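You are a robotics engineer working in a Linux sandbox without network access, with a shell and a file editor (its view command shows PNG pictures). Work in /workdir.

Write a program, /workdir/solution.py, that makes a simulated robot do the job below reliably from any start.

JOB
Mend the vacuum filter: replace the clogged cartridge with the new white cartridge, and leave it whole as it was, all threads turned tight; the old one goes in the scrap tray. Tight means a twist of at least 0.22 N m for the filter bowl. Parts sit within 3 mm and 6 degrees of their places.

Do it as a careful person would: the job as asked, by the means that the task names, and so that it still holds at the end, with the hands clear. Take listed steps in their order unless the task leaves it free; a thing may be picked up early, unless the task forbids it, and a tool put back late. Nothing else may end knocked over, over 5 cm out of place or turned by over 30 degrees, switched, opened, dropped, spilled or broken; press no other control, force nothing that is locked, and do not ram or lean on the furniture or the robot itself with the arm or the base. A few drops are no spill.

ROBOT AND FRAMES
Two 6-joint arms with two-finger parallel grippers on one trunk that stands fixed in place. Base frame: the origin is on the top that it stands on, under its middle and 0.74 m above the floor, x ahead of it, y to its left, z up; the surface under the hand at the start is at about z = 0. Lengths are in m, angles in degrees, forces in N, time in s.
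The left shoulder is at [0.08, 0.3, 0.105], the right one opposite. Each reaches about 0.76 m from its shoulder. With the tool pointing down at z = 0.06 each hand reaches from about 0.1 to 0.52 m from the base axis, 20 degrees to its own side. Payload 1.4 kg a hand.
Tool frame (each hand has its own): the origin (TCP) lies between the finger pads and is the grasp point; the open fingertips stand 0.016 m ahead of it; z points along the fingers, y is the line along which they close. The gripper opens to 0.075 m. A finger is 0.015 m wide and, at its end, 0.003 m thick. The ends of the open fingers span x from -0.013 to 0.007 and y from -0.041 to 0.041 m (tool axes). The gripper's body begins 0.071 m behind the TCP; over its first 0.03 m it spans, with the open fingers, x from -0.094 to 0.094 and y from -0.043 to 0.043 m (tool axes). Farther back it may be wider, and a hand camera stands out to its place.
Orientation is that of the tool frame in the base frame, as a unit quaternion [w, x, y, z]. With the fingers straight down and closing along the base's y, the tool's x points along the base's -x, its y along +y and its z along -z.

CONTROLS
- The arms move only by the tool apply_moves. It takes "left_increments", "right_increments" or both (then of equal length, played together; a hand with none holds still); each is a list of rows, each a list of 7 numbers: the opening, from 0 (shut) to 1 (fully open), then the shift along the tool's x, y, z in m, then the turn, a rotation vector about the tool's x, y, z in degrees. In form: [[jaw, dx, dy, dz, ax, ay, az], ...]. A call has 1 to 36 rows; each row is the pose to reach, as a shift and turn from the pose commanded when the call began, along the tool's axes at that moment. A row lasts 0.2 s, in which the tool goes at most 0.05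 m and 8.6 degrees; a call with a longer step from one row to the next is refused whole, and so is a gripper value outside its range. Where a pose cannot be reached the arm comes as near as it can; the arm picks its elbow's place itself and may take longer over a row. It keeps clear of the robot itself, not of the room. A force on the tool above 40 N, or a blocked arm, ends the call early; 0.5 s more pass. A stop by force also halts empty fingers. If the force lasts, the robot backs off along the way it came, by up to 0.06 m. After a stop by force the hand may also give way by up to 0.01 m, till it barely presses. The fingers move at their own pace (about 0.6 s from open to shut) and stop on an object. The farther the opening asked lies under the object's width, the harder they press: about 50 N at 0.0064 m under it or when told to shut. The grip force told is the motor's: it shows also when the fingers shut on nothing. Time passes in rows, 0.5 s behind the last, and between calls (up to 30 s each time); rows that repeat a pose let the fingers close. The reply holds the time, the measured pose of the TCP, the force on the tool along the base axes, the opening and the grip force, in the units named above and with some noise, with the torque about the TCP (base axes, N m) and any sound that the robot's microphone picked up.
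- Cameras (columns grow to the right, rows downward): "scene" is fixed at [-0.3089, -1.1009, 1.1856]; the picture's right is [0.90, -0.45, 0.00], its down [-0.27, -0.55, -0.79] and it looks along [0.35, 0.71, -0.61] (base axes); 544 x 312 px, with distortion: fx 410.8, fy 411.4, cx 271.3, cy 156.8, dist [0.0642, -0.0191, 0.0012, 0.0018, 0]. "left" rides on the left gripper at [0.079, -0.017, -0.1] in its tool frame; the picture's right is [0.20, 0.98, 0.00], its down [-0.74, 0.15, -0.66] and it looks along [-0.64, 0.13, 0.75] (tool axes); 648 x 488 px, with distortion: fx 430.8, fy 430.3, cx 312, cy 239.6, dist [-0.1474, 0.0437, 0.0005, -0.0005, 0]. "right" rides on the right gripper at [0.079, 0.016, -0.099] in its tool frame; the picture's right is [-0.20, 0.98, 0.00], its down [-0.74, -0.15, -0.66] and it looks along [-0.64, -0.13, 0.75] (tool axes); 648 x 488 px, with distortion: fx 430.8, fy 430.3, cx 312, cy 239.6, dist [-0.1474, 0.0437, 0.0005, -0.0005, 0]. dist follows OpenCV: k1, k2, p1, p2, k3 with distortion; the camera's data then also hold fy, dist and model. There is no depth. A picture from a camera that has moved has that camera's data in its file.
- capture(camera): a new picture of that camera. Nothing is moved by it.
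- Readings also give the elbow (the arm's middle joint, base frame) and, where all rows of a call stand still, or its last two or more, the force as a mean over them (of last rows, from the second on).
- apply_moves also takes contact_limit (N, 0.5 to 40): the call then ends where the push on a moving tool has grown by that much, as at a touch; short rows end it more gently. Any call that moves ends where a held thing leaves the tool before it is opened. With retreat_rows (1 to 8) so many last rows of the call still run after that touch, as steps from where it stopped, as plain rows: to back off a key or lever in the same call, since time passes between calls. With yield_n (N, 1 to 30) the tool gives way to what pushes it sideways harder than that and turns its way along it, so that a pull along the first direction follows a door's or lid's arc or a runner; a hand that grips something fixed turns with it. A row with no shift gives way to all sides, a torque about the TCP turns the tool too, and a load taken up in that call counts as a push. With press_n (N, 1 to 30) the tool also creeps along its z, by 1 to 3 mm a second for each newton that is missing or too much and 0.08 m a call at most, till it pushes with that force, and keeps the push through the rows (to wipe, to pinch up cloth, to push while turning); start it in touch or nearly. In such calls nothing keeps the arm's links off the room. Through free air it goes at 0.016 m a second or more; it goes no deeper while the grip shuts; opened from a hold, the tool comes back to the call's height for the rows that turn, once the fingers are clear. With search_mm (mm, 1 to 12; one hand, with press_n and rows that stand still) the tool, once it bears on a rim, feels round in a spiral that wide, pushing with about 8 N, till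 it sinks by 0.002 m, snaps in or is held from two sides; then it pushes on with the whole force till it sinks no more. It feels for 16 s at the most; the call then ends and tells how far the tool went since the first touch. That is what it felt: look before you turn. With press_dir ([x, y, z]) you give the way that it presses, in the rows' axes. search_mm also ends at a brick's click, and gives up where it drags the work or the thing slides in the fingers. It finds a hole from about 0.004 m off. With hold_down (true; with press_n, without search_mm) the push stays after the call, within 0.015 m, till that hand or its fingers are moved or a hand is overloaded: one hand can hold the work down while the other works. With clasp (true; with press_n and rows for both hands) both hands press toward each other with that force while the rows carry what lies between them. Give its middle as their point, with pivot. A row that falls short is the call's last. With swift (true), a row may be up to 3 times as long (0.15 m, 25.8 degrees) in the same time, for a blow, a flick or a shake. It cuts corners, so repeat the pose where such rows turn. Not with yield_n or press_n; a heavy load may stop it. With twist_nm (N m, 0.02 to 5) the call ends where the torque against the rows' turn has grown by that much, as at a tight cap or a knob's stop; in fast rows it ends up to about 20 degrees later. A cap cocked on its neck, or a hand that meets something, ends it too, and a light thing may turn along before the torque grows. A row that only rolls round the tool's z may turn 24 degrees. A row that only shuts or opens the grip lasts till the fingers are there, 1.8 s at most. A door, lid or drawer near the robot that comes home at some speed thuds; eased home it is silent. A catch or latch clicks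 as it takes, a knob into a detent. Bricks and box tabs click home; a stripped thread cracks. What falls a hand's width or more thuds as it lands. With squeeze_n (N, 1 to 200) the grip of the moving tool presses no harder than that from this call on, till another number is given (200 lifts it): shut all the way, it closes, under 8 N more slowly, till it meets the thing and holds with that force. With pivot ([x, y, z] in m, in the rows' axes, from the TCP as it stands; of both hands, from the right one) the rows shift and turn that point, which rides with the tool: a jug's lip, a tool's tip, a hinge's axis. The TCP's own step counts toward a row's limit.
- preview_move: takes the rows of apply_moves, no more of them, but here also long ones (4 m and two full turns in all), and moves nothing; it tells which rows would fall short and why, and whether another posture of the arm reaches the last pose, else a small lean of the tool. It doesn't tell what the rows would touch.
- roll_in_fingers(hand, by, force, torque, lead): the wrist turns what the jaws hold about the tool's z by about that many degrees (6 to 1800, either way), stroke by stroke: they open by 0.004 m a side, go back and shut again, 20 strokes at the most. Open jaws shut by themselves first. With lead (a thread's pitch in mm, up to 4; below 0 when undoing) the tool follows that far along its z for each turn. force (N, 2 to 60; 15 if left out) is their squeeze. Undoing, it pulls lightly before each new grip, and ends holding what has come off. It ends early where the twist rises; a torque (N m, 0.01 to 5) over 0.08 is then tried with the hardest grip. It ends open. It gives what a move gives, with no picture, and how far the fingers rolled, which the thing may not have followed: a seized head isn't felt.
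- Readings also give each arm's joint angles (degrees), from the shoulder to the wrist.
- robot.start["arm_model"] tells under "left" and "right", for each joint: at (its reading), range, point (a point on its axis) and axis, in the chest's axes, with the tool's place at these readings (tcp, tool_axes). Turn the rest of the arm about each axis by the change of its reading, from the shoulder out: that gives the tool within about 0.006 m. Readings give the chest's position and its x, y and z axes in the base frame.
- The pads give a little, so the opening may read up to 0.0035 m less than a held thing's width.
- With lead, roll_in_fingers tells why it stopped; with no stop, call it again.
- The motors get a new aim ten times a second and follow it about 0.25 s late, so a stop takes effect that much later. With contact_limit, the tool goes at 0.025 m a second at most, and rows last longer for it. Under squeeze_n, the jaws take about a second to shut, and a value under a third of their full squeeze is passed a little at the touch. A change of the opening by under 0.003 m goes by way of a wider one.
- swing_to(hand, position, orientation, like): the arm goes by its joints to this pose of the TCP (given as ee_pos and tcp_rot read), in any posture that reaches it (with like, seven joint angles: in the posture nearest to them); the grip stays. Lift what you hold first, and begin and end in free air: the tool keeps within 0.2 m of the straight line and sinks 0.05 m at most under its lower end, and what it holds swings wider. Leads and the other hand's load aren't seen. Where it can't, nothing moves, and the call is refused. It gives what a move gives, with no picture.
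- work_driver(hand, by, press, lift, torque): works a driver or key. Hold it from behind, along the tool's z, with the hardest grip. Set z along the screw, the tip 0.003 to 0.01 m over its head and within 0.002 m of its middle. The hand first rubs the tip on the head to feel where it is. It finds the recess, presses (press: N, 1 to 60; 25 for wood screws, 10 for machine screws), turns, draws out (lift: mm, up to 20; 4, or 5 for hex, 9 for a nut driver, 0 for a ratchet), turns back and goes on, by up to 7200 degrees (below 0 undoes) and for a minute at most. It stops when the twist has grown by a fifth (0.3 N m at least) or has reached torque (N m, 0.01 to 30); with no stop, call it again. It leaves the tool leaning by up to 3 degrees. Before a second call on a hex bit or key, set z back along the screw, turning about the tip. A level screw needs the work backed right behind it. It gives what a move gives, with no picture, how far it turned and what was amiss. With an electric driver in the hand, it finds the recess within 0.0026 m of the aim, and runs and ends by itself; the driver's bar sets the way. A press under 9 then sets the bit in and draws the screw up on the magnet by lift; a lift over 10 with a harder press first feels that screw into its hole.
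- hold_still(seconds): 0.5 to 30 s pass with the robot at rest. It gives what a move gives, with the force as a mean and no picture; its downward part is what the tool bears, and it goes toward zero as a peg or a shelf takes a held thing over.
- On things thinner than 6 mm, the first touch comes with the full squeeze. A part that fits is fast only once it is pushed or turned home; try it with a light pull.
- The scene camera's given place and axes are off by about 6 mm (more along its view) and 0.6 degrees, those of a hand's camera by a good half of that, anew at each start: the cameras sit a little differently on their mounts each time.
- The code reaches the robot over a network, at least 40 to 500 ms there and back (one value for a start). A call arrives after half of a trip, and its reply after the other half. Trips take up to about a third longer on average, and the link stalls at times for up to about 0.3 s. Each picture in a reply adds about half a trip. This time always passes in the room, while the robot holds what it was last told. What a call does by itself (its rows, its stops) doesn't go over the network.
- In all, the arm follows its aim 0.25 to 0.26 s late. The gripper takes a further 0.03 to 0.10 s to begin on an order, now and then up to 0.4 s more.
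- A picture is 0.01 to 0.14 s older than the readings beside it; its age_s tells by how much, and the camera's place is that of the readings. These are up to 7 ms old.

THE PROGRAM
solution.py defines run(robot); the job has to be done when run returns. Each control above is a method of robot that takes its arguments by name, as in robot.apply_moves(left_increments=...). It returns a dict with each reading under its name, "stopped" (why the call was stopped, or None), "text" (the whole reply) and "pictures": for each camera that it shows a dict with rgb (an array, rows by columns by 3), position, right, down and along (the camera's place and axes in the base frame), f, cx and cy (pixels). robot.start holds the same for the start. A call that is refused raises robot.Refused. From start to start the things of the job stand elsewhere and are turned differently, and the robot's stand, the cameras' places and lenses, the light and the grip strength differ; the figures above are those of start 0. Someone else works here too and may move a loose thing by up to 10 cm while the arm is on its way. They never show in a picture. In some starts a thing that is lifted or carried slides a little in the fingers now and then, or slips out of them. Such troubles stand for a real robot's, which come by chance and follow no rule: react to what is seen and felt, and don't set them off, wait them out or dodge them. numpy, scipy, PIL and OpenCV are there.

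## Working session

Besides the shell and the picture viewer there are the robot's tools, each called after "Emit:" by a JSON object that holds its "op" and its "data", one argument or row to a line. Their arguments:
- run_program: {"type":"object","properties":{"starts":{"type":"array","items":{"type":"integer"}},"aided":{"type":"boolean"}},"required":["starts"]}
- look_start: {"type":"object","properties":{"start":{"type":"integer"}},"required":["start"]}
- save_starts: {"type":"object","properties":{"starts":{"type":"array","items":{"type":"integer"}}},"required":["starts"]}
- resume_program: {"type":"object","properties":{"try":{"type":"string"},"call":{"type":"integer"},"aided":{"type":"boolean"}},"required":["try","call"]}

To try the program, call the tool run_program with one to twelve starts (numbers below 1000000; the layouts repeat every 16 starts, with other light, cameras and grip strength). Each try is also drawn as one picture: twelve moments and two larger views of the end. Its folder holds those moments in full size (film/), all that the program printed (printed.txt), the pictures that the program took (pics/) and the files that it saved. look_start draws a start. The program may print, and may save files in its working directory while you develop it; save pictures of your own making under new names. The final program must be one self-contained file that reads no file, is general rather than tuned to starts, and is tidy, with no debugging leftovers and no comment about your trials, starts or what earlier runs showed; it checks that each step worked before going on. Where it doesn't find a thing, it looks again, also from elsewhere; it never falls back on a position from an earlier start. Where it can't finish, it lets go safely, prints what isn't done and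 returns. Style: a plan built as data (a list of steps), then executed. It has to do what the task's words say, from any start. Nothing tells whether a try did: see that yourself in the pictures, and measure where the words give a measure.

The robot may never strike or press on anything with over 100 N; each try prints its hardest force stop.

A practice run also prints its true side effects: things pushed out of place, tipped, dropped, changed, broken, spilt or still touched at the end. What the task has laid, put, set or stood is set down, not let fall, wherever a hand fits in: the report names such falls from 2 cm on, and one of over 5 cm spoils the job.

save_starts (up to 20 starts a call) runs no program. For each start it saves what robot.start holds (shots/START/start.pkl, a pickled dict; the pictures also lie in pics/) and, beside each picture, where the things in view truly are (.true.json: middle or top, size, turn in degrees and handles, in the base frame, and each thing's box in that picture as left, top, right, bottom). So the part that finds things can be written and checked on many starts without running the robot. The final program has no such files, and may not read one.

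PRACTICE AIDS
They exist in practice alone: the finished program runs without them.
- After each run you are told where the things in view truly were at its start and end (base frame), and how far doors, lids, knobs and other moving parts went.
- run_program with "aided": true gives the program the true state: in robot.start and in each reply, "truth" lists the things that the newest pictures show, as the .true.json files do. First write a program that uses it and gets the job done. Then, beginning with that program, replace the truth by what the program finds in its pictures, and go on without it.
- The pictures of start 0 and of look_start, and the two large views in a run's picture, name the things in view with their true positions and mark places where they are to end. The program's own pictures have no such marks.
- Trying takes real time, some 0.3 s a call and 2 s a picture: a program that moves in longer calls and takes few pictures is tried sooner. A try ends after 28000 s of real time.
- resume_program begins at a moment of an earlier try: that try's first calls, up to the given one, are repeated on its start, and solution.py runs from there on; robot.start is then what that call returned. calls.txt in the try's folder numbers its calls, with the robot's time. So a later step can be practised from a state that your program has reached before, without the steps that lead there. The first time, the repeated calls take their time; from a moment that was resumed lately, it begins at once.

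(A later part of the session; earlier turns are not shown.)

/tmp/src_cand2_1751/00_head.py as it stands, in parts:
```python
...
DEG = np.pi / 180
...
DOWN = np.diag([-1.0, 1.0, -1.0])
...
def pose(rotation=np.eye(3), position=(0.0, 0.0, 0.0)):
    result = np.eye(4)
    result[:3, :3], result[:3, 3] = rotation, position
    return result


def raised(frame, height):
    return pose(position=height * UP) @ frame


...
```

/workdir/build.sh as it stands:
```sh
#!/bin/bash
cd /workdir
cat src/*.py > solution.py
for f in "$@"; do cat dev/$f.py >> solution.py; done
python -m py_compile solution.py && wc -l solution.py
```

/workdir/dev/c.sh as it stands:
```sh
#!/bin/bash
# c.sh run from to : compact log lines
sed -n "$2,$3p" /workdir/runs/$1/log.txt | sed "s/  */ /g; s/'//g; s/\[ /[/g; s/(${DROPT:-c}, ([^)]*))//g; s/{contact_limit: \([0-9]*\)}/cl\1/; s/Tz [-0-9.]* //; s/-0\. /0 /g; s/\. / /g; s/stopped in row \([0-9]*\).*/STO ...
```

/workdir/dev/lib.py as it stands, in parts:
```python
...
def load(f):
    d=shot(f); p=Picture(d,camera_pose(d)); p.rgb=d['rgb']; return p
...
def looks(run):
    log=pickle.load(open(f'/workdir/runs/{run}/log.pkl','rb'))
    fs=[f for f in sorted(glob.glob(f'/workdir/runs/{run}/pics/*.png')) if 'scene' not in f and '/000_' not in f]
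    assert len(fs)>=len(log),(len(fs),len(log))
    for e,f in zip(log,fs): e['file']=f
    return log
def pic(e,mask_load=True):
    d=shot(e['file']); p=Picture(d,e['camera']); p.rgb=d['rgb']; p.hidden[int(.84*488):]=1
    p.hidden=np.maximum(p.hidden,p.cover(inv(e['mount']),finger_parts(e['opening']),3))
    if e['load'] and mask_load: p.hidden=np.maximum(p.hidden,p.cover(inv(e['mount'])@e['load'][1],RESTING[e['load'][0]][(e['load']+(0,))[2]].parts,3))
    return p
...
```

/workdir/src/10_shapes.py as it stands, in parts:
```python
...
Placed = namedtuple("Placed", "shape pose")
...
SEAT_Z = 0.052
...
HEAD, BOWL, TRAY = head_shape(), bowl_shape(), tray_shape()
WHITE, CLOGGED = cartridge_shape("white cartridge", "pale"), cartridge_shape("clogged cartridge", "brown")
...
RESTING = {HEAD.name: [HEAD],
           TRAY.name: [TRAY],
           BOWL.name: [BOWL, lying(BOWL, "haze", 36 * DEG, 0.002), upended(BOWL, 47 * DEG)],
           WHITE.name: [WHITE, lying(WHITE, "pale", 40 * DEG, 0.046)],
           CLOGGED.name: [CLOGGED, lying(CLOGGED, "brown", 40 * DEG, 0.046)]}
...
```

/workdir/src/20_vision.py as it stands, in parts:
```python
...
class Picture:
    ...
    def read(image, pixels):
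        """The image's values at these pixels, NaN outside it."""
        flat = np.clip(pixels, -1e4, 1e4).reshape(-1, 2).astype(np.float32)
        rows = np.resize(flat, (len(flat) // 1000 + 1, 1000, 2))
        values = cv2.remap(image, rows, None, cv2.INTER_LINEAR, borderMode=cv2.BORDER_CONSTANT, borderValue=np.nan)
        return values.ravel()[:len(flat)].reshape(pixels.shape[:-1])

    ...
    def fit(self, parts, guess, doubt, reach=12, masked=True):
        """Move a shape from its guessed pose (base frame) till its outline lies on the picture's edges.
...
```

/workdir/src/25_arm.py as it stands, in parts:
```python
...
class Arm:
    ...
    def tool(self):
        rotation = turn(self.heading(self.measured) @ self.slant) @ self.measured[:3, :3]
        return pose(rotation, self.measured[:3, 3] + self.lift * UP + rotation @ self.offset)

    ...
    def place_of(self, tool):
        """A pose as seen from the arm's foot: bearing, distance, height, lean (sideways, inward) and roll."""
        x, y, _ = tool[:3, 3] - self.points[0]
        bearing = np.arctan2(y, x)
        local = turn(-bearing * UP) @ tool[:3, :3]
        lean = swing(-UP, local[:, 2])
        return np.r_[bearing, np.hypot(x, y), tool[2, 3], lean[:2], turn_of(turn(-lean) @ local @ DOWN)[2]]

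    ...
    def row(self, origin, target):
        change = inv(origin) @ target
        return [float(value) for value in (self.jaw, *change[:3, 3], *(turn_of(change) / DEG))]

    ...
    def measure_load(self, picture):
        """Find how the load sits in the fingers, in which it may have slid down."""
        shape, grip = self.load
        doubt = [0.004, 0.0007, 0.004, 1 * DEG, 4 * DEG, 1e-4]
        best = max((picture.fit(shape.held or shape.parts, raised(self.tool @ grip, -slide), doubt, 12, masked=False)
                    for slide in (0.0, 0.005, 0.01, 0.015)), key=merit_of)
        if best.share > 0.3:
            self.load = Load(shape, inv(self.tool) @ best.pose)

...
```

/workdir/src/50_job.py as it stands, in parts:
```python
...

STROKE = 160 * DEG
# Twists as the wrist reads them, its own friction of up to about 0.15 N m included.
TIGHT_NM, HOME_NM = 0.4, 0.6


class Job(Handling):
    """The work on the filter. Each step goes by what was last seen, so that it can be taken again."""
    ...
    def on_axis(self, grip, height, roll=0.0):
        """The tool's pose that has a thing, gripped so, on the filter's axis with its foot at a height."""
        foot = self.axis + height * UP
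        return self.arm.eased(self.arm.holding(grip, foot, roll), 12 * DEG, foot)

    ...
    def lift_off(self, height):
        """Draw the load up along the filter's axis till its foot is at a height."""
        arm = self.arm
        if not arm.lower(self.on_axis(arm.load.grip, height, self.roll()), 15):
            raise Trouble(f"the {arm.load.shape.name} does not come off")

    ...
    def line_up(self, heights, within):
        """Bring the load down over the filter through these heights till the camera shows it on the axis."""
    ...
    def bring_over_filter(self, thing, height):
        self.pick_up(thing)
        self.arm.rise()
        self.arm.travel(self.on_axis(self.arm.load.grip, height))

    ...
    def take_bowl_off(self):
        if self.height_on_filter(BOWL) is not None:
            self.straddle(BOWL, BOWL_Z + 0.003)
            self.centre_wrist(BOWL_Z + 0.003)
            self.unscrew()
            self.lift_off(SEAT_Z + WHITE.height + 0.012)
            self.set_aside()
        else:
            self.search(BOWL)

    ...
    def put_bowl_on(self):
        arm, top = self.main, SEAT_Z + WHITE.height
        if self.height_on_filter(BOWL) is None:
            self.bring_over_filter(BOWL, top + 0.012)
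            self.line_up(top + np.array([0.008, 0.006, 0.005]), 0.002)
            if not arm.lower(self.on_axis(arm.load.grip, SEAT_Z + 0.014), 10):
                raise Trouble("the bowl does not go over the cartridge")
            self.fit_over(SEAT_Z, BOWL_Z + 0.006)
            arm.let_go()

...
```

```bash
cd /workdir && cat > dev/t34.py <<'E'
exec(open('/workdir/dev/lib.py').read())
import random
cv2.setNumThreads(1)
jobs=[]
for f in sorted(glob.glob('/workdir/runs/0[2-4]*/log.pkl')):
    run=f.split('/')[3]
    if run<'025': continue
    try: L=looks(run)
    except Exception: continue
    jobs+=[(e,run) for e in L if 'mount' in e and e.get('load') and len(e['load'])==3]
random.seed(2); random.shuffle(jobs); print(len(jobs),flush=True)
doubt = [0.004, 0.0007, 0.004, 1 * DEG, 4 * DEG, 1e-4]
t0=time.time(); n=0
for e,run in jobs[int(sys.argv[1])::2]:
    if time.time()-t0>400: break
    p=pic(e,False); name,g,k=e['load']; S=RESTING[name][k]; tool=e['camera']@inv(e['mount']); n+=1
    ms=[p.fit(S.held or S.parts,raised(tool@g,-s),doubt,12,masked=False) for s in np.arange(0,.031,.005)]
    a,b=max(ms[:4],key=merit_of),max(ms,key=merit_of)
    d=norm(a.pose[:3,3]-b.pose[:3,3])
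    if d>.001 and b.share>.3: print(run,e['n'],name[:5],k,'z %.1f %.2f %d -> z %.1f %.2f %d'%((inv(tool)@a.pose)[2,3]*1000,*a[1:],(inv(tool)@b.pose)[2,3]*1000,*b[1:]),flush=True)
print(n,time.time()-t0)
E
for i in 0 1; do OMP_NUM_THREADS=1 OPENBLAS_NUM_THREADS=1 python dev/t34.py $i > /tmp/t34_$i.out 2>&1 & done; wait; cat /tmp/t34_*.out | sort | awk '{k=$1" "$3; c[k]++; if(c[k]<=3) print}'
```

```text
040_start180006 68 white 0 z 28.8 0.08 18 -> z 64.6 0.32 53
041_start25 116 white 0 z 42.7 0.10 18 -> z 62.5 0.71 118
041_start25 120 white 0 z 37.0 0.12 23 -> z 62.4 0.55 91
041_start25 122 white 0 z 35.7 0.10 21 -> z 61.9 0.52 86
041_start55 86 clogg 0 z 26.8 0.21 36 -> z 65.8 0.42 60
045_start53 120 white 0 z 46.1 0.15 27 -> z 62.8 0.73 120
045_start53 127 white 0 z 49.9 0.11 20 -> z 61.2 0.55 86
045_start53 129 white 0 z 28.9 0.09 19 -> z 61.5 0.52 87
367 103.20933175086975
368 101.4575400352478
735
735
```

```bash
cd /workdir && for a in "040_start180006 68" "041_start55 86"; do set -- $a; n=$(grep -n "#$2 look" runs/$1/log.txt | cut -d: -f1); W=170 dev/c.sh $1 $((n-5)) $((n+6)); echo; done; python - <<'E'
exec(open('/workdir/dev/lib.py').read())
ims=[cv2.imread(next(e for e in looks(r) if e['n']==n)['file']) for r,n in (('040_start180006',68),('041_start55',86))]
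cv2.imwrite('/tmp/o.png',np.hstack(ims))
E
```

```text
 #64 look l tool [304 1.1 68.8]
 #65 l t334 6r j0.00 [2.2 -2.7 -86.2] [3.4 -4.6 0 ] p [303.8 1.3 158.5] F [0.3, 0.7, -0.4] w34.1 q4 86 q6 35 
 #66 l t338 13r j0.00 [22.1 196.5 -17.5] [-2.8 4 10.1] p [318.8 198.5 157.7] F [4.0, -0.5, 1.2] w34.1 q4 84 q6 -1 
 #67 l t340 10r j0.00 [-0.5 2.1 32.8] [0.3 0.1 0.4] cl12 p [319.5 200.8 124.5] F [1.3, 0.1, 0.9] w34.1 q4 77 q6 -2 
 load white [-0.2 0.1 30.6] [-0.3 -0.1 0.2] fit 0.51 106 foot [319.7 200.4 91.4]
 #68 look l tool [319.7 200.6 122 ]
 level -> [320 200.7 0 ] yaw -1.7 slant [1.8 -0.6] lift -0.1 roll -1 last fit 0.98 251
 #69 l t342 5r j0.00 [-0.2 0.8 14.5] [-0.3 0.2 -0.6] cl12 p [319.6 200.5 110.1] F [0.8, -0.7, 0.7] w34.1 q4 74 q6 -1 
 load white [-0.2 0.1 30.6] [-0.3 -0.1 0.2] fit 0.49 102 foot [320.2 200.1 79.2]
 #70 look l tool [320 200.4 109.8]
 level -> [320.2 200.7 0 ] yaw -1.7 slant [1.8 -0.7] lift -0.2 roll -0 last fit 0.99 257
 #71 l t346 10r j0.00 [-0.2 1.9 33 ] [-0.3 0.3 -0.3] cl9 p [318.7 199.9 83.3] F [-2.0, 1.6, 0.3] w34.1 q4 68 q6 -1 STOP10

 #82 l t185 1r j0.00 [0 0 0.] [0 0 -0.] {squeeze_n: 30} p [319.7 93.2 83.2] F [-0.4, 0.6, -0.2] w34.9 q4 67 q6 0 
 #83 l t188 10r j0.00 [-2 -0.5 -34.9] [-0.1 0.4 0.1] cl15 p [320.9 93.7 116.8] F [-0.7, -0.3, -0.3] w34.9 q4 75 q6 -0 
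 #84 l t190 2r j0.00 [-2 -0.2 -39.3] [-0.1 0.3 0 ] p [320.5 94.4 157.1] F [-0.9, 0.6, -0.5] w34.3 q4 85 q6 -0 
 #85 l t193 11r j0.00 [161.5 55.5 -6.1] [-0.7 -0.2 -17.6] p [228.5 235.6 155.8] F [1.1, -0.3, 2.0] w34.3 q4 82 q6 -0 
 load clogg [0.8 0.1 29.3] [-0.1 0.3 0 ] fit 0.63 108 foot [225.2 235 125 ]
 #86 look l tool [226 234.5 154.3] (w, ([131, -69, 24], 1.0, 0)) (b, ([154, 96, 34], -99.0, 180)) 
 found scrap h0 [255.2 227.8 -0.9] [0.4 0.2 63.1] 1.00 131
 #87 l t195 2r j0.00 [-30.2 4.4 0.6] [0.2 -0.2 -0.9] p [258.7 230.9 156.7] F [-3.0, 1.1, -2.2] w34.3 q4 81 q6 -1 
 #88 l t200 20r j0.00 [2.9 -1.8 72.2] [0 -0.4 0.2] cl12 p [258 228.8 86.1] F [0.4, -1.1, 1.0] w34.3 q4 64 q6 -0 
 hover [255.2 227.8 4 ] [-20.4 208.8 85 -0.1 -0.3 0.2]
 load clogg [0.9 0.1 29.3] [-0.1 0.3 0 ] fit 0.64 110 foot [255.1 227.7 55.5]
 #89 look l tool [255.7 227.5 84.8] (w, ([131, -69, 24], 1.0, 0)) (b, ([154, 96, 34], -99.0, 180)) 
```

View /tmp/o.png

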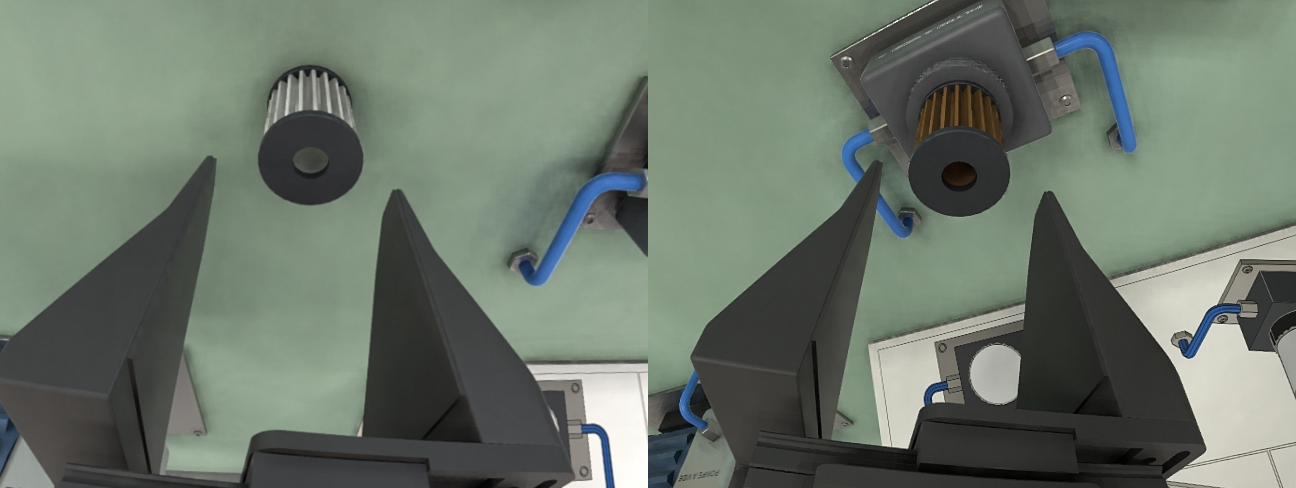

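```bash
cd /workdir && python - <<'E'
def sub(f,a,b):
    s=open(f).read(); assert s.count(a)==1,(f,a,s.count(a)); open(f,'w').write(s.replace(a,b))
sub('src/25_arm.py','for slide in (0.0, 0.005, 0.01, 0.015)), key=merit_of)','for slide in np.linspace(0, 0.03, 7)), key=merit_of)')
sub('src/50_job.py','''STROKE = 160 * DEG
''','''STROKE = 160 * DEG
# The bowl is carried to and from the filter so high that it clears the cartridge even if it slides in the fingers.
CLEAR_Z = SEAT_Z + WHITE.height + 0.036
''')
sub('src/50_job.py','self.lift_off(SEAT_Z + WHITE.height + 0.012)','self.lift_off(CLEAR_Z)')
sub('src/50_job.py','''            self.bring_over_filter(BOWL, top + 0.012)
            self.line_up(top + np.array([0.008, 0.006, 0.005]), 0.002)''','''            self.bring_over_filter(BOWL, CLEAR_Z)
            self.line_up(top + np.array([0.01, 0.008, 0.006, 0.005]), 0.002)''')
E
cat > dev/t35.py <<'E'
exec(open('/workdir/dev/lib.py').read())
class R: start=pickle.load(open('/workdir/shots/0/start.pkl','rb'))
j=Job(R); a=j.arm
for xy in ((.32,.1),(.32,.2),(.27,.2),(.27,.15),(.27,.1),(.37,.1)):
    j.seen[HEAD.name]=Placed(HEAD,pose(position=[*xy,0])); row=[]
    for sl in (-7,0,7):
        a.slant=np.array([0,sl*DEG,0])
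        for gz,roll in ((.036,0),(.036,80),(.056,0)):
            try: row.append('%2.0f'%(-a.place_of(j.on_axis(pose(DOWN,[0,0,gz]),CLEAR_Z,roll*DEG))[4]/DEG))
            except Trouble: row.append(' x')
        row.append('|')
    print(xy,*row)
E
python dev/t35.py
```

```text
(0.32, 0.1) 10  8  x |  4  2  8 |  0  0  1 |
(0.32, 0.2)  8  7 12 |  1  0  5 |  0  0  0 |
(0.27, 0.2)  6  7 12 |  0  0  5 |  0  0  0 |
(0.27, 0.15)  7  6 12 |  0  0  5 |  0  0  0 |
(0.27, 0.1)  8  7 12 |  1  0  6 |  0  0  0 |
(0.37, 0.1)  x 11  x |  7  4 10 |  1  0  4 |
```

```bash
cd /workdir && sed -i 's/return self.arm.eased(self.arm.holding(grip, foot, roll), 12 \* DEG, foot)/return self.arm.eased(self.arm.holding(grip, foot, roll), 20 * DEG, foot)/' src/50_job.py && python dev/t35.py && ./build.sh hooks
```

```text
(0.32, 0.1) 10  8 14 |  4  2  8 |  0  0  1 |
(0.32, 0.2)  8  7 12 |  1  0  5 |  0  0  0 |
(0.27, 0.2)  6  7 12 |  0  0  5 |  0  0  0 |
(0.27, 0.15)  7  6 12 |  0  0  5 |  0  0  0 |
(0.27, 0.1)  8  7 12 |  1  0  6 |  0  0  0 |
(0.37, 0.1) 14 11 16 |  7  4 10 |  1  0  4 |
1363 solution.py
```

Emit:
{"op": "run_program", "data": {
  "starts": [48,45,46,47,49,53],
  "aided": true
}}

```text
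start 48: the program ran to its end; ended at 463 s after 208 calls; force stops 0; side effects: none; picture: runs/048_start48/film.png
truly, at the start (base frame, m): white cartridge middle [0.2, 0.012, 0.024], turned -123.0 degrees; filter bowl middle [0.32, 0.1, 0.074], turned -90.0 degrees; clogged cartridge middle [0.32, 0.1, 0.076], turned -90.0 degrees; scrap tray top [0.263, 0.241, 0.004], turned -85.0 degrees; red cap middle [0.31, 0.395, 0.008], turned -180.0 degrees; scrap tray middle [0.263, 0.241, 0.018], turned -85.0 degrees; blue plug middle [0.37, 0.454, 0.008], turned -90.0 degrees; leaflet middle [0.58, 0.092, 0.133], turned -86.0 degrees; blue plug middle [0.37, 0.542, 0.008], turned -90.0 degrees; blue lead middle [0.254, 0.498, 0.003]; black plug middle [0.37, 0.59, 0.008], turned -90.0 degrees; black lead middle [0.254, 0.634, 0.003]; black plug middle [0.37, 0.678, 0.008], turned -90.0 degrees
truly, at the end (base frame, m): white cartridge middle [0.32, 0.1, 0.076], turned -77.0 degrees; filter bowl middle [0.32, 0.1, 0.074], turned -158.0 degrees; clogged cartridge middle [0.264, 0.241, 0.028], turned -69.0 degrees; scrap tray top [0.263, 0.241, 0.004], turned -85.0 degrees; scrap tray middle [0.263, 0.241, 0.018], turned -85.0 degrees; red cap middle [0.31, 0.395, 0.008], turned -180.0 degrees; leaflet middle [0.58, 0.092, 0.133], turned -86.0 degrees; blue plug middle [0.37, 0.454, 0.008], turned -90.0 degrees; blue lead middle [0.254, 0.498, 0.003]; blue plug middle [0.37, 0.542, 0.008], turned -90.0 degrees
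['The filter is mended.'] leant 0

start 45: the program ran to its end; ended at 434 s after 215 calls; force stops 0; side effects: none; picture: runs/048_start45/film.png
truly, at the start (base frame, m): white cartridge middle [0.259, 0.046, 0.024], turned 16.0 degrees; filter bowl middle [0.32, 0.2, 0.074], turned -90.0 degrees; clogged cartridge middle [0.32, 0.2, 0.076], turned -90.0 degrees; scrap tray middle [0.25, 0.366, 0.018], turned -68.0 degrees; leaflet middle [0.587, 0.164, 0.133], turned -83.0 degrees; suction cup pack middle [0.18, -0.16, 0.018], turned -80.0 degrees; blue plug middle [0.37, 0.554, 0.008], turned -90.0 degrees; blue lead middle [0.254, 0.598, 0.003]; blue plug middle [0.37, 0.642, 0.008], turned -90.0 degrees; black plug middle [0.37, 0.69, 0.008], turned -90.0 degrees
truly, at the end (base frame, m): white cartridge middle [0.32, 0.2, 0.076], turned 59.0 degrees; filter bowl middle [0.32, 0.2, 0.074], turned -25.0 degrees; clogged cartridge middle [0.25, 0.364, 0.028], turned -51.0 degrees; scrap tray middle [0.25, 0.366, 0.018], turned -68.0 degrees; suction cup pack middle [0.18, -0.16, 0.018], turned -80.0 degrees; leaflet middle [0.587, 0.164, 0.133], turned -83.0 degrees; red cap middle [0.31, 0.495, 0.008], turned -180.0 degrees; blue plug middle [0.37, 0.554, 0.008], turned -90.0 degrees; blue lead middle [0.254, 0.598, 0.003]
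['the bowl is no longer where it was', 'The filter is mended.'] leant 0

start 46: the program ran to its end; ended at 430 s after 224 calls; force stops 0; side effects: none; picture: runs/048_start46/film.png
truly, at the start (base frame, m): white cartridge middle [0.247, 0.103, 0.024], turned 50.0 degrees; filter bowl middle [0.32, 0.2, 0.074], turned -90.0 degrees; clogged cartridge middle [0.32, 0.2, 0.076], turned -90.0 degrees; scrap tray top [0.259, 0.322, 0.004], turned -74.0 degrees; scrap tray middle [0.259, 0.322, 0.018], turned -74.0 degrees; leaflet middle [0.564, 0.167, 0.133], turned -103.0 degrees; red cap middle [0.31, 0.495, 0.008], turned -180.0 degrees; blue plug middle [0.37, 0.554, 0.008], turned -90.0 degrees; suction cup pack middle [0.18, -0.16, 0.018], turned -80.0 degrees; blue lead middle [0.254, 0.598, 0.003]; blue plug middle [0.37, 0.642, 0.008], turned -90.0 degrees; black plug middle [0.37, 0.69, 0.008], turned -90.0 degrees; label feeder middle [0.396, -0.735, 0.038], turned -90.0 degrees
truly, at the end (base frame, m): white cartridge middle [0.32, 0.2, 0.076], turned 98.0 degrees; filter bowl middle [0.32, 0.2, 0.074], turned 55.0 degrees; clogged cartridge middle [0.258, 0.322, 0.028], turned -60.0 degrees; scrap tray top [0.259, 0.322, 0.004], turned -74.0 degrees; scrap tray middle [0.259, 0.322, 0.018], turned -74.0 degrees; leaflet middle [0.564, 0.167, 0.133], turned -103.0 degrees; red cap middle [0.31, 0.495, 0.008], turned -180.0 degrees; blue plug middle [0.37, 0.554, 0.008], turned -90.0 degrees; blue lead middle [0.254, 0.598, 0.003]; label feeder middle [0.396, -0.735, 0.038], turned -90.0 degrees
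['The filter is mended.'] leant 0

start 47: the program ran to its end; ended at 422 s after 207 calls; force stops 0; side effects: none; picture: runs/048_start47/film.png
truly, at the start (base frame, m): filter bowl middle [0.27, 0.2, 0.074], turned -90.0 degrees; clogged cartridge middle [0.27, 0.2, 0.076], turned -90.0 degrees; scrap tray top [0.27, 0.371, 0.004], turned -82.0 degrees; scrap tray middle [0.27, 0.371, 0.018], turned -82.0 degrees; leaflet middle [0.486, 0.27, 0.133], turned -97.0 degrees; red cap middle [0.26, 0.495, 0.008], turned -180.0 degrees; blue plug middle [0.32, 0.554, 0.008], turned -90.0 degrees; suction cup pack middle [0.13, -0.16, 0.018], turned -80.0 degrees; blue lead middle [0.204, 0.598, 0.003]
truly, at the end (base frame, m): white cartridge middle [0.27, 0.2, 0.076], turned 122.0 degrees; filter bowl middle [0.27, 0.2, 0.074], turned 165.0 degrees; clogged cartridge middle [0.269, 0.372, 0.028], turned -45.0 degrees; scrap tray top [0.27, 0.371, 0.004], turned -82.0 degrees; scrap tray middle [0.27, 0.371, 0.018], turned -82.0 degrees; leaflet middle [0.486, 0.27, 0.133], turned -97.0 degrees; suction cup pack middle [0.13, -0.16, 0.018], turned -80.0 degrees; blue lead middle [0.204, 0.598, 0.003]
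['The filter is mended.'] leant 0

start 49: the program ran to its end; ended at 471 s after 216 calls; force stops 0; side effects: none; picture: runs/048_start49/film.png
truly, at the start (base frame, m): white cartridge middle [0.28, 0.079, 0.024], turned 154.0 degrees; filter bowl middle [0.32, 0.2, 0.074], turned -90.0 degrees; clogged cartridge middle [0.32, 0.2, 0.076], turned -90.0 degrees; scrap tray top [0.311, 0.401, 0.004], turned -74.0 degrees; scrap tray middle [0.311, 0.401, 0.018], turned -74.0 degrees; leaflet middle [0.567, 0.195, 0.133], turned -95.0 degrees; suction cup pack middle [0.18, -0.16, 0.018], turned -80.0 degrees; blue lead middle [0.254, 0.598, 0.003]; fitting pack middle [0.21, -0.675, 0.014], turned -95.0 degrees; label feeder middle [0.396, -0.735, 0.038], turned -90.0 degrees
truly, at the end (base frame, m): white cartridge middle [0.32, 0.2, 0.076], turned -161.0 degrees; filter bowl middle [0.32, 0.2, 0.074], turned -34.0 degrees; clogged cartridge middle [0.309, 0.4, 0.028], turned -46.0 degrees; scrap tray top [0.311, 0.401, 0.004], turned -74.0 degrees; scrap tray middle [0.311, 0.401, 0.018], turned -74.0 degrees; suction cup pack middle [0.18, -0.16, 0.018], turned -80.0 degrees; leaflet middle [0.567, 0.195, 0.133], turned -95.0 degrees; fitting pack middle [0.21, -0.675, 0.014], turned -95.0 degrees; label feeder middle [0.396, -0.735, 0.038], turned -90.0 degrees
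['The filter is mended.'] leant 0

start 53: the program ran to its end; ended at 465 s after 233 calls; force stops 0; side effects: none; picture: runs/048_start53/film.png
truly, at the start (base frame, m): white cartridge middle [0.219, 0.221, 0.024], turned 0.0 degrees; filter bowl middle [0.32, 0.15, 0.074], turned -90.0 degrees; clogged cartridge middle [0.32, 0.15, 0.076], turned -90.0 degrees; scrap tray top [0.309, 0.321, 0.004], turned -88.0 degrees; scrap tray middle [0.309, 0.321, 0.018], turned -88.0 degrees; red cap middle [0.31, 0.445, 0.008], turned -180.0 degrees; blue plug middle [0.37, 0.504, 0.008], turned -90.0 degrees; leaflet middle [0.581, 0.137, 0.133], turned -94.0 degrees; suction cup pack middle [0.18, -0.21, 0.018], turned -80.0 degrees; blue lead middle [0.254, 0.548, 0.003]; black lead middle [0.254, 0.684, 0.003]
truly, at the end (base frame, m): white cartridge middle [0.32, 0.15, 0.076], turned 39.0 degrees; filter bowl middle [0.32, 0.15, 0.074], turned -137.0 degrees; clogged cartridge middle [0.308, 0.321, 0.028], turned -51.0 degrees; scrap tray top [0.309, 0.321, 0.004], turned -88.0 degrees; scrap tray middle [0.309, 0.321, 0.018], turned -88.0 degrees; suction cup pack middle [0.18, -0.21, 0.018], turned -80.0 degrees; leaflet middle [0.581, 0.137, 0.133], turned -94.0 degrees; red cap middle [0.31, 0.445, 0.008], turned -180.0 degrees; blue plug middle [0.37, 0.504, 0.008], turned -90.0 degrees; blue lead middle [0.254, 0.548, 0.003]
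['the bowl is no longer where it was', 'The filter is mended.'] leant 0
```

```bash
cd /workdir && for r in 45 53; do n=$(grep -n "no longer" runs/048_start$r/log.txt | cut -d: -f1); W=150 dev/c.sh 048_start$r $((n-7)) $n | grep -E "look|found|longer"; echo; done; for r in 48 45 46 47 49 53; do echo == $r; grep -E "contact_limit': 15" runs/048_start$r/log.txt | head -1 | sed 's/  */ /g' | cut -c1-170; n=$(grep -n "STEP screw" runs/048_start$r/log.txt | cut -d: -f1); W=130 dev/c.sh 048_start$r $((n-45)) $n | grep -E "cl(9|10|12)|load bowl" | tail -11 | sed 's/\[[^]]*\] \[[^]]*\] //' ; done | cut -c1-120
```

```text
 #125 look l tool [155.3 4.3 153.8] (w, ([320, 200, 76], 59.0, 0)) (b, ([164, -55, 34], 174.0, 0)) 
 found bowl h0 [170.9 -47.1 1.8] [-0.8 0.4 0 ] 0.91 139
 #130 look l tool [169.6 -46.1 101.4] (w, ([320, 200, 76], 59.0, 0)) (b, ([229, -23, 34], 174.0, 0)) 
set the bowl on its thread: the bowl is no longer where it was

 #136 look l tool [156.3 87.5 155.8] (w, ([320, 150, 76], 39.0, 0)) (b, ([190, 71, 34], -166.0, 0)) 
 found bowl h0 [171 50.7 0.4] [-0.5 0 0 ] 0.97 131
 #141 look l tool [169.7 50.8 100.8] (w, ([320, 150, 76], 39.0, 0)) (b, ([127, 5, 34], -165.0, 0)) 
set the bowl on its thread: the bowl is no longer where it was

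== 48
 #58 l t143 23r j0.00 [ -1.1 6.7 -87. ] [ 5.1 -1. -0.1] {'contact_limit': 15} p [321.8 109.3 173.5] F [-4.2, 2.6, -3.7] 
 #140 l t294 1r j0.00 cl12 p [324.1 109.1 144.1] F [-3.4, 1.7, -2.2] w51.7 q4 86 q6 1 
 load bowl fit 0.84 269 foot [324.8 107.3 106.8]
 #142 l t296 1r j0.00 cl12 p [324.9 109.8 142.6] F [3.1, -1.4, 1.4] w51.7 q4 86 q6 0 
 load bowl fit 0.85 270 foot [325.7 108.1 105.2]
 #144 l t298 1r j0.00 cl12 p [324.5 110.3 142.5] F [-3.7, 2.4, -2.4] w51.7 q4 87 q6 0 
 #145 l t301 11r j0.00 cl10 p [326.3 108.9 104.4] F [-3.4, 1.0, -0.4] w51.7 q4 79 q6 0 
 load bowl fit 0.60 192 foot [326.3 107.9 67.1]
 #147 l t304 2r j0.00 cl12 p [324.5 109.5 96.9] F [2.9, -2.0, -0.4] w51.7 q4 78 q6 0 
 load bowl fit 0.62 197 foot [324.3 109.1 59.2]
 #149 l t307 6r j0.00 cl9 p [325.2 110 83.6] F [-3.4, 2.7, -1.3] w51.7 q4 74 q6 0 STOP6
 load bowl fit 0.52 167 foot [324.9 108.8 45.8]
== 45
 #62 l t137 23r j0.00 [ 1. 3.3 -87.4] [ 0.9 -0.1 -0.1] {'contact_limit': 15} p [321.9 201.8 170.6] F [0.7, 0.0, -2.0] Tz
 #144 l t277 15r j0.96 cl12 p [234.8 -14.3 35.1] F [-0.4, -0.8, 0.4] w71.8 q4 59 q6 -114 
 load bowl fit 0.92 304 foot [234.6 -15.3 39.9]
 load bowl fit 0.73 241 foot [321 207 135.1]
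 #153 l t291 8r j0.00 cl12 p [317 203.6 145.2] F [0.2, 0.1, 0.9] w51.3 q4 82 q6 0 
 load bowl fit 0.84 277 foot [320.4 205.6 109.9]
 #155 l t295 12r j0.00 cl10 p [316.9 203.2 101.1] F [0.1, 0.5, 2.0] w51.3 q4 73 q6 0 
 load bowl fit 0.56 184 foot [320.2 205.4 66 ]
 #157 l t297 2r j0.00 cl12 p [318.1 202 94 ] F [-0.3, -0.3, 1.5] w51.3 q4 71 q6 0 
 load bowl fit 0.58 191 foot [321.4 203.9 58.8]
 #159 l t299 6r j0.00 cl9 p [317.3 202 81.6] F [-4.1, 1.5, -0.9] w51.3 q4 68 q6 0 STOP6
 load bowl fit 0.53 174 foot [320.5 204 46.2]
== 46
 #65 l t144 23r j0.00 [ 2.7 -8.3 -87.1] [ 0.2 -0.5 0.1] {'contact_limit': 15} p [319. 196.4 175.3] F [-2.1, 0.2, -2.0] T
 load bowl fit 0.81 282 foot [316.6 192.6 107 ]
 #156 l t283 12r j0.00 cl10 p [318.1 190.4 102.3] F [1.6, -0.1, -2.5] w51.8 q4 66 q6 0 
 load bowl fit 0.58 203 foot [315.7 194.8 65.6]
 #158 l t284 2r j0.00 cl12 p [320.3 189.1 97.8] F [-0.2, 0.5, -0.1] w51.8 q4 65 q6 -0 
 load bowl fit 0.54 189 foot [317.9 193.3 60.7]
 #160 l t286 2r j0.00 cl12 p [318.9 189.4 92.9] F [2.0, 0.3, 1.1] w51.8 q4 64 q6 -0 
 load bowl fit 0.55 191 foot [316.6 193.8 55.7]
 #162 l t287 1r j0.00 cl12 p [318.7 189 92 ] F [2.2, -1.3, 0.0] w51.8 q4 64 q6 -1 
 load bowl fit 0.54 188 foot [316.1 193.3 55.4]
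 #164 l t289 5r j0.00 cl9 p [318.2 189.3 83.2] F [4.1, -2.2, 3.5] w51.8 q4 62 q6 -1 STOP5
 load bowl fit 0.53 183 foot [316 193.6 46.1]
== 47
 #65 l t141 23r j0.00 [ 0.5 -0.4 -87.1] [-0. -0.3 -0.7] {'contact_limit': 15} p [266. 197.6 171.2] F [-2.5, -0.4, -2.7] 
 #136 l t263 14r j0.96 cl12 p [171.6 -49.4 35.7] F [0.8, -2.4, 1.0] w72.0 q4 61 q6 53 
 load bowl fit 0.96 329 foot [169.8 -51.8 38.4]
 load bowl fit 0.74 253 foot [268.1 193.9 134.8]
 #144 l t276 8r j0.00 cl12 p [269.7 197.8 146.2] F [2.6, -1.0, 0.4] w52.0 q4 79 q6 -2 
 load bowl fit 0.80 276 foot [266.8 196.9 110.9]
 #146 l t280 13r j0.00 cl10 p [272.6 197.1 101.5] F [-1.1, -0.2, 2.9] w52.0 q4 70 q6 -2 
 load bowl fit 0.60 208 foot [270 195.9 66.1]
 #148 l t281 2r j0.00 cl12 p [270.8 197.1 93.5] F [1.6, -0.2, 2.0] w52.0 q4 68 q6 -2 
 load bowl fit 0.58 200 foot [267.8 196.1 58.8]
 #150 l t284 6r j0.00 cl9 p [270.1 196.4 81.4] F [1.9, 1.4, 0.7] w52.0 q4 65 q6 -1 STOP6
 load bowl fit 0.52 178 foot [267.4 195.6 46.2]
== 49
 #70 l t169 23r j0.00 [ 2.3 -5.3 -86.8] [-0.2 -0.2 0.2] {'contact_limit': 15} p [317.3 197.3 169.4] F [-2.0, 0.7, -1.8] 
 load bowl fit 0.81 262 foot [316.3 197.4 111 ]
 #150 l t313 1r j0.00 cl12 p [320.3 195.5 143.8] F [1.7, 0.2, 1.2] w52.1 q4 78 q6 -1 
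 load bowl fit 0.82 264 foot [318.1 196 108.2]
 #152 l t317 12r j0.00 cl10 p [321 194.5 101 ] F [-1.3, 0.0, 2.0] w52.1 q4 69 q6 -1 
 load bowl fit 0.56 181 foot [318.6 195.2 65.6]
 #154 l t319 2r j0.00 cl12 p [318.5 194.6 93.1] F [2.2, -0.4, 0.1] w52.1 q4 67 q6 -1 
 load bowl fit 0.55 179 foot [316 195.4 57.8]
 #156 l t321 1r j0.00 cl12 p [319 195 93.2] F [1.0, 0.0, -0.5] w52.1 q4 66 q6 -1 
 load bowl fit 0.57 183 foot [316.7 195.3 57.3]
 #158 l t324 6r j0.00 cl9 p [319.3 194.8 82 ] F [1.1, -0.3, 2.5] w52.1 q4 64 q6 -1 STOP6
 load bowl fit 0.48 154 foot [317.1 195.1 46.2]
== 53
 #74 l t163 24r j0.00 [ 0.4 -9.4 -87.7] [-0.1 -0.1 0.4] {'contact_limit': 15} p [315.4 142. 176.3] F [-1.5, 1.2, -2.4] T
 #155 l t294 14r j0.96 cl12 p [103.2 -22.5 41.7] F [0.2, 0.7, 0.7] w74.1 q4 52 q6 18 
 load bowl fit 0.96 329 foot [100.3 -19.2 39.6]
 load bowl fit 0.76 260 foot [310.6 142 136.7]
 #163 l t307 9r j0.00 cl12 p [314.9 136.4 148 ] F [-0.3, 1.1, -0.1] w51.2 q4 76 q6 -0 
 load bowl fit 0.81 279 foot [311 139.4 110.4]
 #165 l t311 13r j0.00 cl10 p [315.3 135.6 104.6] F [-0.8, -0.6, 0.6] w51.2 q4 66 q6 -0 
 load bowl fit 0.60 205 foot [311.1 138.3 66.7]
 #167 l t313 4r j0.00 cl12 p [314.5 135.3 95.9] F [-1.2, -0.1, 0.9] w51.2 q4 64 q6 -1 
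 load bowl fit 0.57 196 foot [310.4 137.7 59.1]
 #169 l t316 6r j0.00 cl9 p [315.7 135.9 83.4] F [-1.4, 0.8, 1.5] w51.2 q4 61 q6 -1 STOP6
 load bowl fit 0.51 176 foot [311.8 138.8 46.1]
```

```bash
cd /workdir && ./build.sh && md5sum solution.py && awk 'length>120{print FILENAME": "FNR}' solution.py; grep -nE "truth|open\(|pickle|PRACTICE|aided|TODO|debug|trial|start [0-9]" solution.py; python - <<'E'
import ast,re,collections
s=open('/workdir/solution.py').read(); t=ast.parse(s)
defs=set()
for n in ast.walk(t):
    if isinstance(n,(ast.FunctionDef,ast.ClassDef)): defs.add(n.name)
    elif isinstance(n,ast.Name) and isinstance(n.ctx,ast.Store): defs.add(n.id)
    elif isinstance(n,ast.Attribute) and isinstance(n.ctx,ast.Store): defs.add(n.attr)
    elif isinstance(n,ast.alias): defs.add(n.asname or n.name)
    elif isinstance(n,ast.arg): defs.add(n.arg)
c=collections.Counter(re.findall(r'[A-Za-z_]\w*',s))
print('used once:',sorted(d for d in defs if c[d]<2))
E
python -m pyflakes solution.py 2>&1 | head; ls runs | sed 's/.*_start//' | sort -n | uniq | tr '\n' ' '; echo; grep -nE '^\s*#|"""' solution.py | grep -v -- '-----' | cut -c1-135 | head -110
```

```text
1296 solution.py
1ad87e2e7d90f0d5b09bfa7a4176ce8e  solution.py
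used once: []
python3.13: No module named pyflakes
0 1 2 3 4 5 6 7 8 9 10 11 12 13 14 22 23 24 25 26 27 44 45 46 47 48 49 50 51 52 53 54 55 100 101 102 103 104 105 106 107 108 109 110 111 4096 7713 15234 28931 40212 51237 66310 73127 81448 90217 123450 180006 200012 290026 305559 310029 420046 530063 640000 654331 750017 777771 860034 970051 
1:"""Mend the vacuum filter: bowl off, clogged cartridge into the scrap tray, white cartridge on, bowl back and tight.
6:"""
23:    """A step did not work out; it may be tried again."""
64:    """The shortest turn, as a vector, that takes one direction into another."""
88:    """A box's corners, each replaced by the given points."""
94:# A part is convex. Its outline is sought by cues: (colour channel, the step in it from inside to outside).
95:# `seen` tells where: "clear" of the shape's other parts, "all" round, or on the "near" or "far" side of a disc.
97:# A shape is a thing in one of the ways that it can rest. Probes are points that show a certain colour class wherever
98:# it is seen from; `yaws` are the turns at which it looks different; `body` is the thing's upright frame within it;
99:# `slant` is the hand's lean that keeps it clear of the bench both before and after it gives the shape a quarter turn;
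100:# `held` are the parts to go by when it is in the hand, if they differ.
116:    """The filter's head: plate, block, boss and the two hoses, which run along its x."""
137:    """A pleated tube between two dark caps."""
145:    # Over the dark boss the foot's own outline is lost, but the lower end of clean pleats stands out.
164:    """A square tray. Toward their foot its walls mirror the bench, and only a tinge of their red is left."""
172:    """The two fingers in the tool frame."""
182:    """Points all over the fingers, the front of the gripper's body and the camera, in the tool frame."""
190:    """How near the points come to a thing; below zero where they are inside it."""
197:    """A shape as it rests with its upright frame at `body`."""
204:    """A round thing on its side, its top toward x; it has a dark rim at a height above its foot."""
222:# The ways in which each thing can rest; each is a quarter turn farther from upright than the one before it.
239:    """How wide a shape is between the fingers, which hold it across or by its two ends."""
260:    """A picture, its colours weighed against the green of the bench, and where its camera is taken to be."""
293:        """Pixels of points that are given in the camera's frame."""
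306:        """The image's values at these pixels, NaN outside it."""
313:        """How much of a colour class shows at these points (base frame); NaN where they are out of sight."""
318:        """Points along a convex part's outline, their pixels and the outward normals there."""
332:        """A mask of where the parts show."""
340:        """How far out along each normal the cues' edge lies; NaN where there is none."""
355:        """Outline points that should be in sight, with their pixels, normals and distances to the picture's edges."""
371:        """Move a shape from its guessed pose (base frame) till its outline lies on the picture's edges.
374:        """
400:        """How well the colours at a shape's probes agree with it, for one pose shifted to each of many places."""
409:        """The likeliest poses of a shape on the bench; for one on its side, colours tell the attitude only roughly."""
427:        """The match of a shape that rests on the bench, or None."""
447:    """One arm. Its poses are the readings, put right by what its camera has shown."""
478:        """What the readings will be when the tool is at a pose."""
487:        """A pose as seen from the arm's foot: bearing, distance, height, lean (sideways, inward) and roll."""
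500:        """The pose at a position with the fingers down, leaning outward and rolled from the arm's heading."""
504:        """Points along the wrist with the tool at a pose; None if it is beyond the joints or near the other arm."""
540:        """Whether the preview has the hand clear of the robot itself, even a little nearer to the arm's foot."""
546:        """Run through poses, one a row. Returns why the robot stopped early, if it did."""
564:        """Go to a pose, swinging round the arm's foot."""
574:        """Move through free air till the pose is reached; on the way down, feel for what may be in the way."""
588:        """The pose, leant outward about a point no farther than the arm needs in order to reach it."""
598:        """The pose at travelling height over another one; it keeps as little of that one's lean as the joints allow."""
611:        """Go up, across and down to a pose."""
623:        """Note where the load has left the hand. Returns its shape."""
629:        """A pose at travelling height from which the camera sees a point clear of the fingers."""
642:        """Take a picture; find in it the camera's seat by the fingers, or how the load sits in them."""
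660:        """Find how the load sits in the fingers, in which it may have slid down."""
669:        """Put the readings right by a shape that is known to rest on the bench. Returns its pose."""
680:        """The tool's pose that has a shape, gripped so, upright on a point."""
686:        """Go to a pose gently; a touch on the way ends it. Tells whether the pose was reached."""
713:    """Finds the things with the hands' cameras and remembers where each was last seen."""
730:        """Change hands; the one that has been at work goes back to its own side."""
737:        """Take a picture of a point on the bench; False if the hand cannot."""
745:        """Whether the last picture shows a thing on the bench, whichever way it rests."""
754:        """Find a thing on the bench, beginning where it was last seen."""
770:        """Take a picture from here and put a thing's place and the arm's readings right by it; False if it is gone."""
790:        """How high a thing's foot was last seen on the filter; None if it is not there."""
795:        """The best match of a thing on the filter in the last picture, or None if its colours are not there."""
804:        """Look at the filter and note what is on it. A cartridge under the bowl stays as it was last seen."""
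826:# The outline of the gripper's body and of its camera, with some room to spare.
829:# Where to look for a free place.
831:# A hold is a pose of the tool and the pose of a shape in the tool frame.
833:# The hand comes from above (side 0) or at a slant from one of two sides; a thing on its side may be held by its ends.
840:    """Where a shape's foot lies in the tool frame when it is gripped in a style."""
849:    """Picks things up from the bench and sets them down."""
856:        """How far the last picture shows something else than the bench at some points; NaN behind the known things."""
862:        """The share of some points under which something tall stands, for the bench shows at no height there."""
867:        """How awkward a hold is for the open hand and its arm; infinite where the arm does not get there."""
887:        """Those of some holds that are less awkward than `most` and clear of the robot itself, the easiest first."""
892:        """An arm's easiest hold, in a style, on a thing that rests on the bench; None if it has none."""
902:        # A leaning hand keeps its camera on the upper side, from where it sees the thing against the bench.
908:        """Bring the open fingers down round a thing, guided by the camera. Returns the thing's pose."""
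928:        """Grip a thing and lift it. A hold that fails is noted, so that another one is preferred next time."""
940:        """Get a thing from the bench into the main hand; it is first stood up or moved to a better place if need be."""
966:        """Carry the load over the pose in which it is to rest."""
970:        """Lower the load from over a pose till it rests there, let go and draw the hand up."""
973:        # The more the hand leans, the less sure is its height.
983:        """Places that the last picture shows to be clear all round, the best first."""
1002:        """Set the load down on a free place; a fallen thing is laid so that the main hand can stand it up."""
1017:# The bowl is carried to and from the filter so high that it clears the cartridge even if it slides in the fingers.
1019:# Twists as the wrist reads them, its own friction of up to about 0.15 N m included.
1024:    """The work on the filter. Each step goes by what was last seen, so that it can be taken again."""
1029:        """The tool's pose that has a thing, gripped so, on the filter's axis with its foot at a height."""
1040:        """Bring the open fingers down round a thing on the filter."""
1050:        """Shut the fingers that straddle a thing on the filter."""
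1058:        """Find how far the fingers stand off the wrist's axis, from where the filter seems to be at three rolls."""
1071:        """Draw the load up along the filter's axis till its foot is at a height."""
1077:        """Turn the straddled bowl back, stroke by stroke, till a light pull lifts it."""
1090:        """Bring the load down over the filter through these heights till the camera shows it on the axis."""
1101:        """Lower the load over the top of a spigot or boss till it rests at a height; lift it again if it catches."""
1120:        """Turn the held bowl on in small steps till the wrist feels the twist of a tight thread."""
1129:        """Empty the hand safely and see how things stand."""
1135:        """Leave the load on the filter if it is on already, else set it aside; then draw the hand up."""
1190:        """The pose in which the load is to rest in the middle of the scrap tray."""
```

```bash
cd /workdir && cp solution.py /tmp/final_candidate2.py && rm -rf /tmp/src_cand3 && cp -r src /tmp/src_cand3 && md5sum /tmp/final_candidate2.py
```

```text
1ad87e2e7d90f0d5b09bfa7a4176ce8e  /tmp/final_candidate2.py
```

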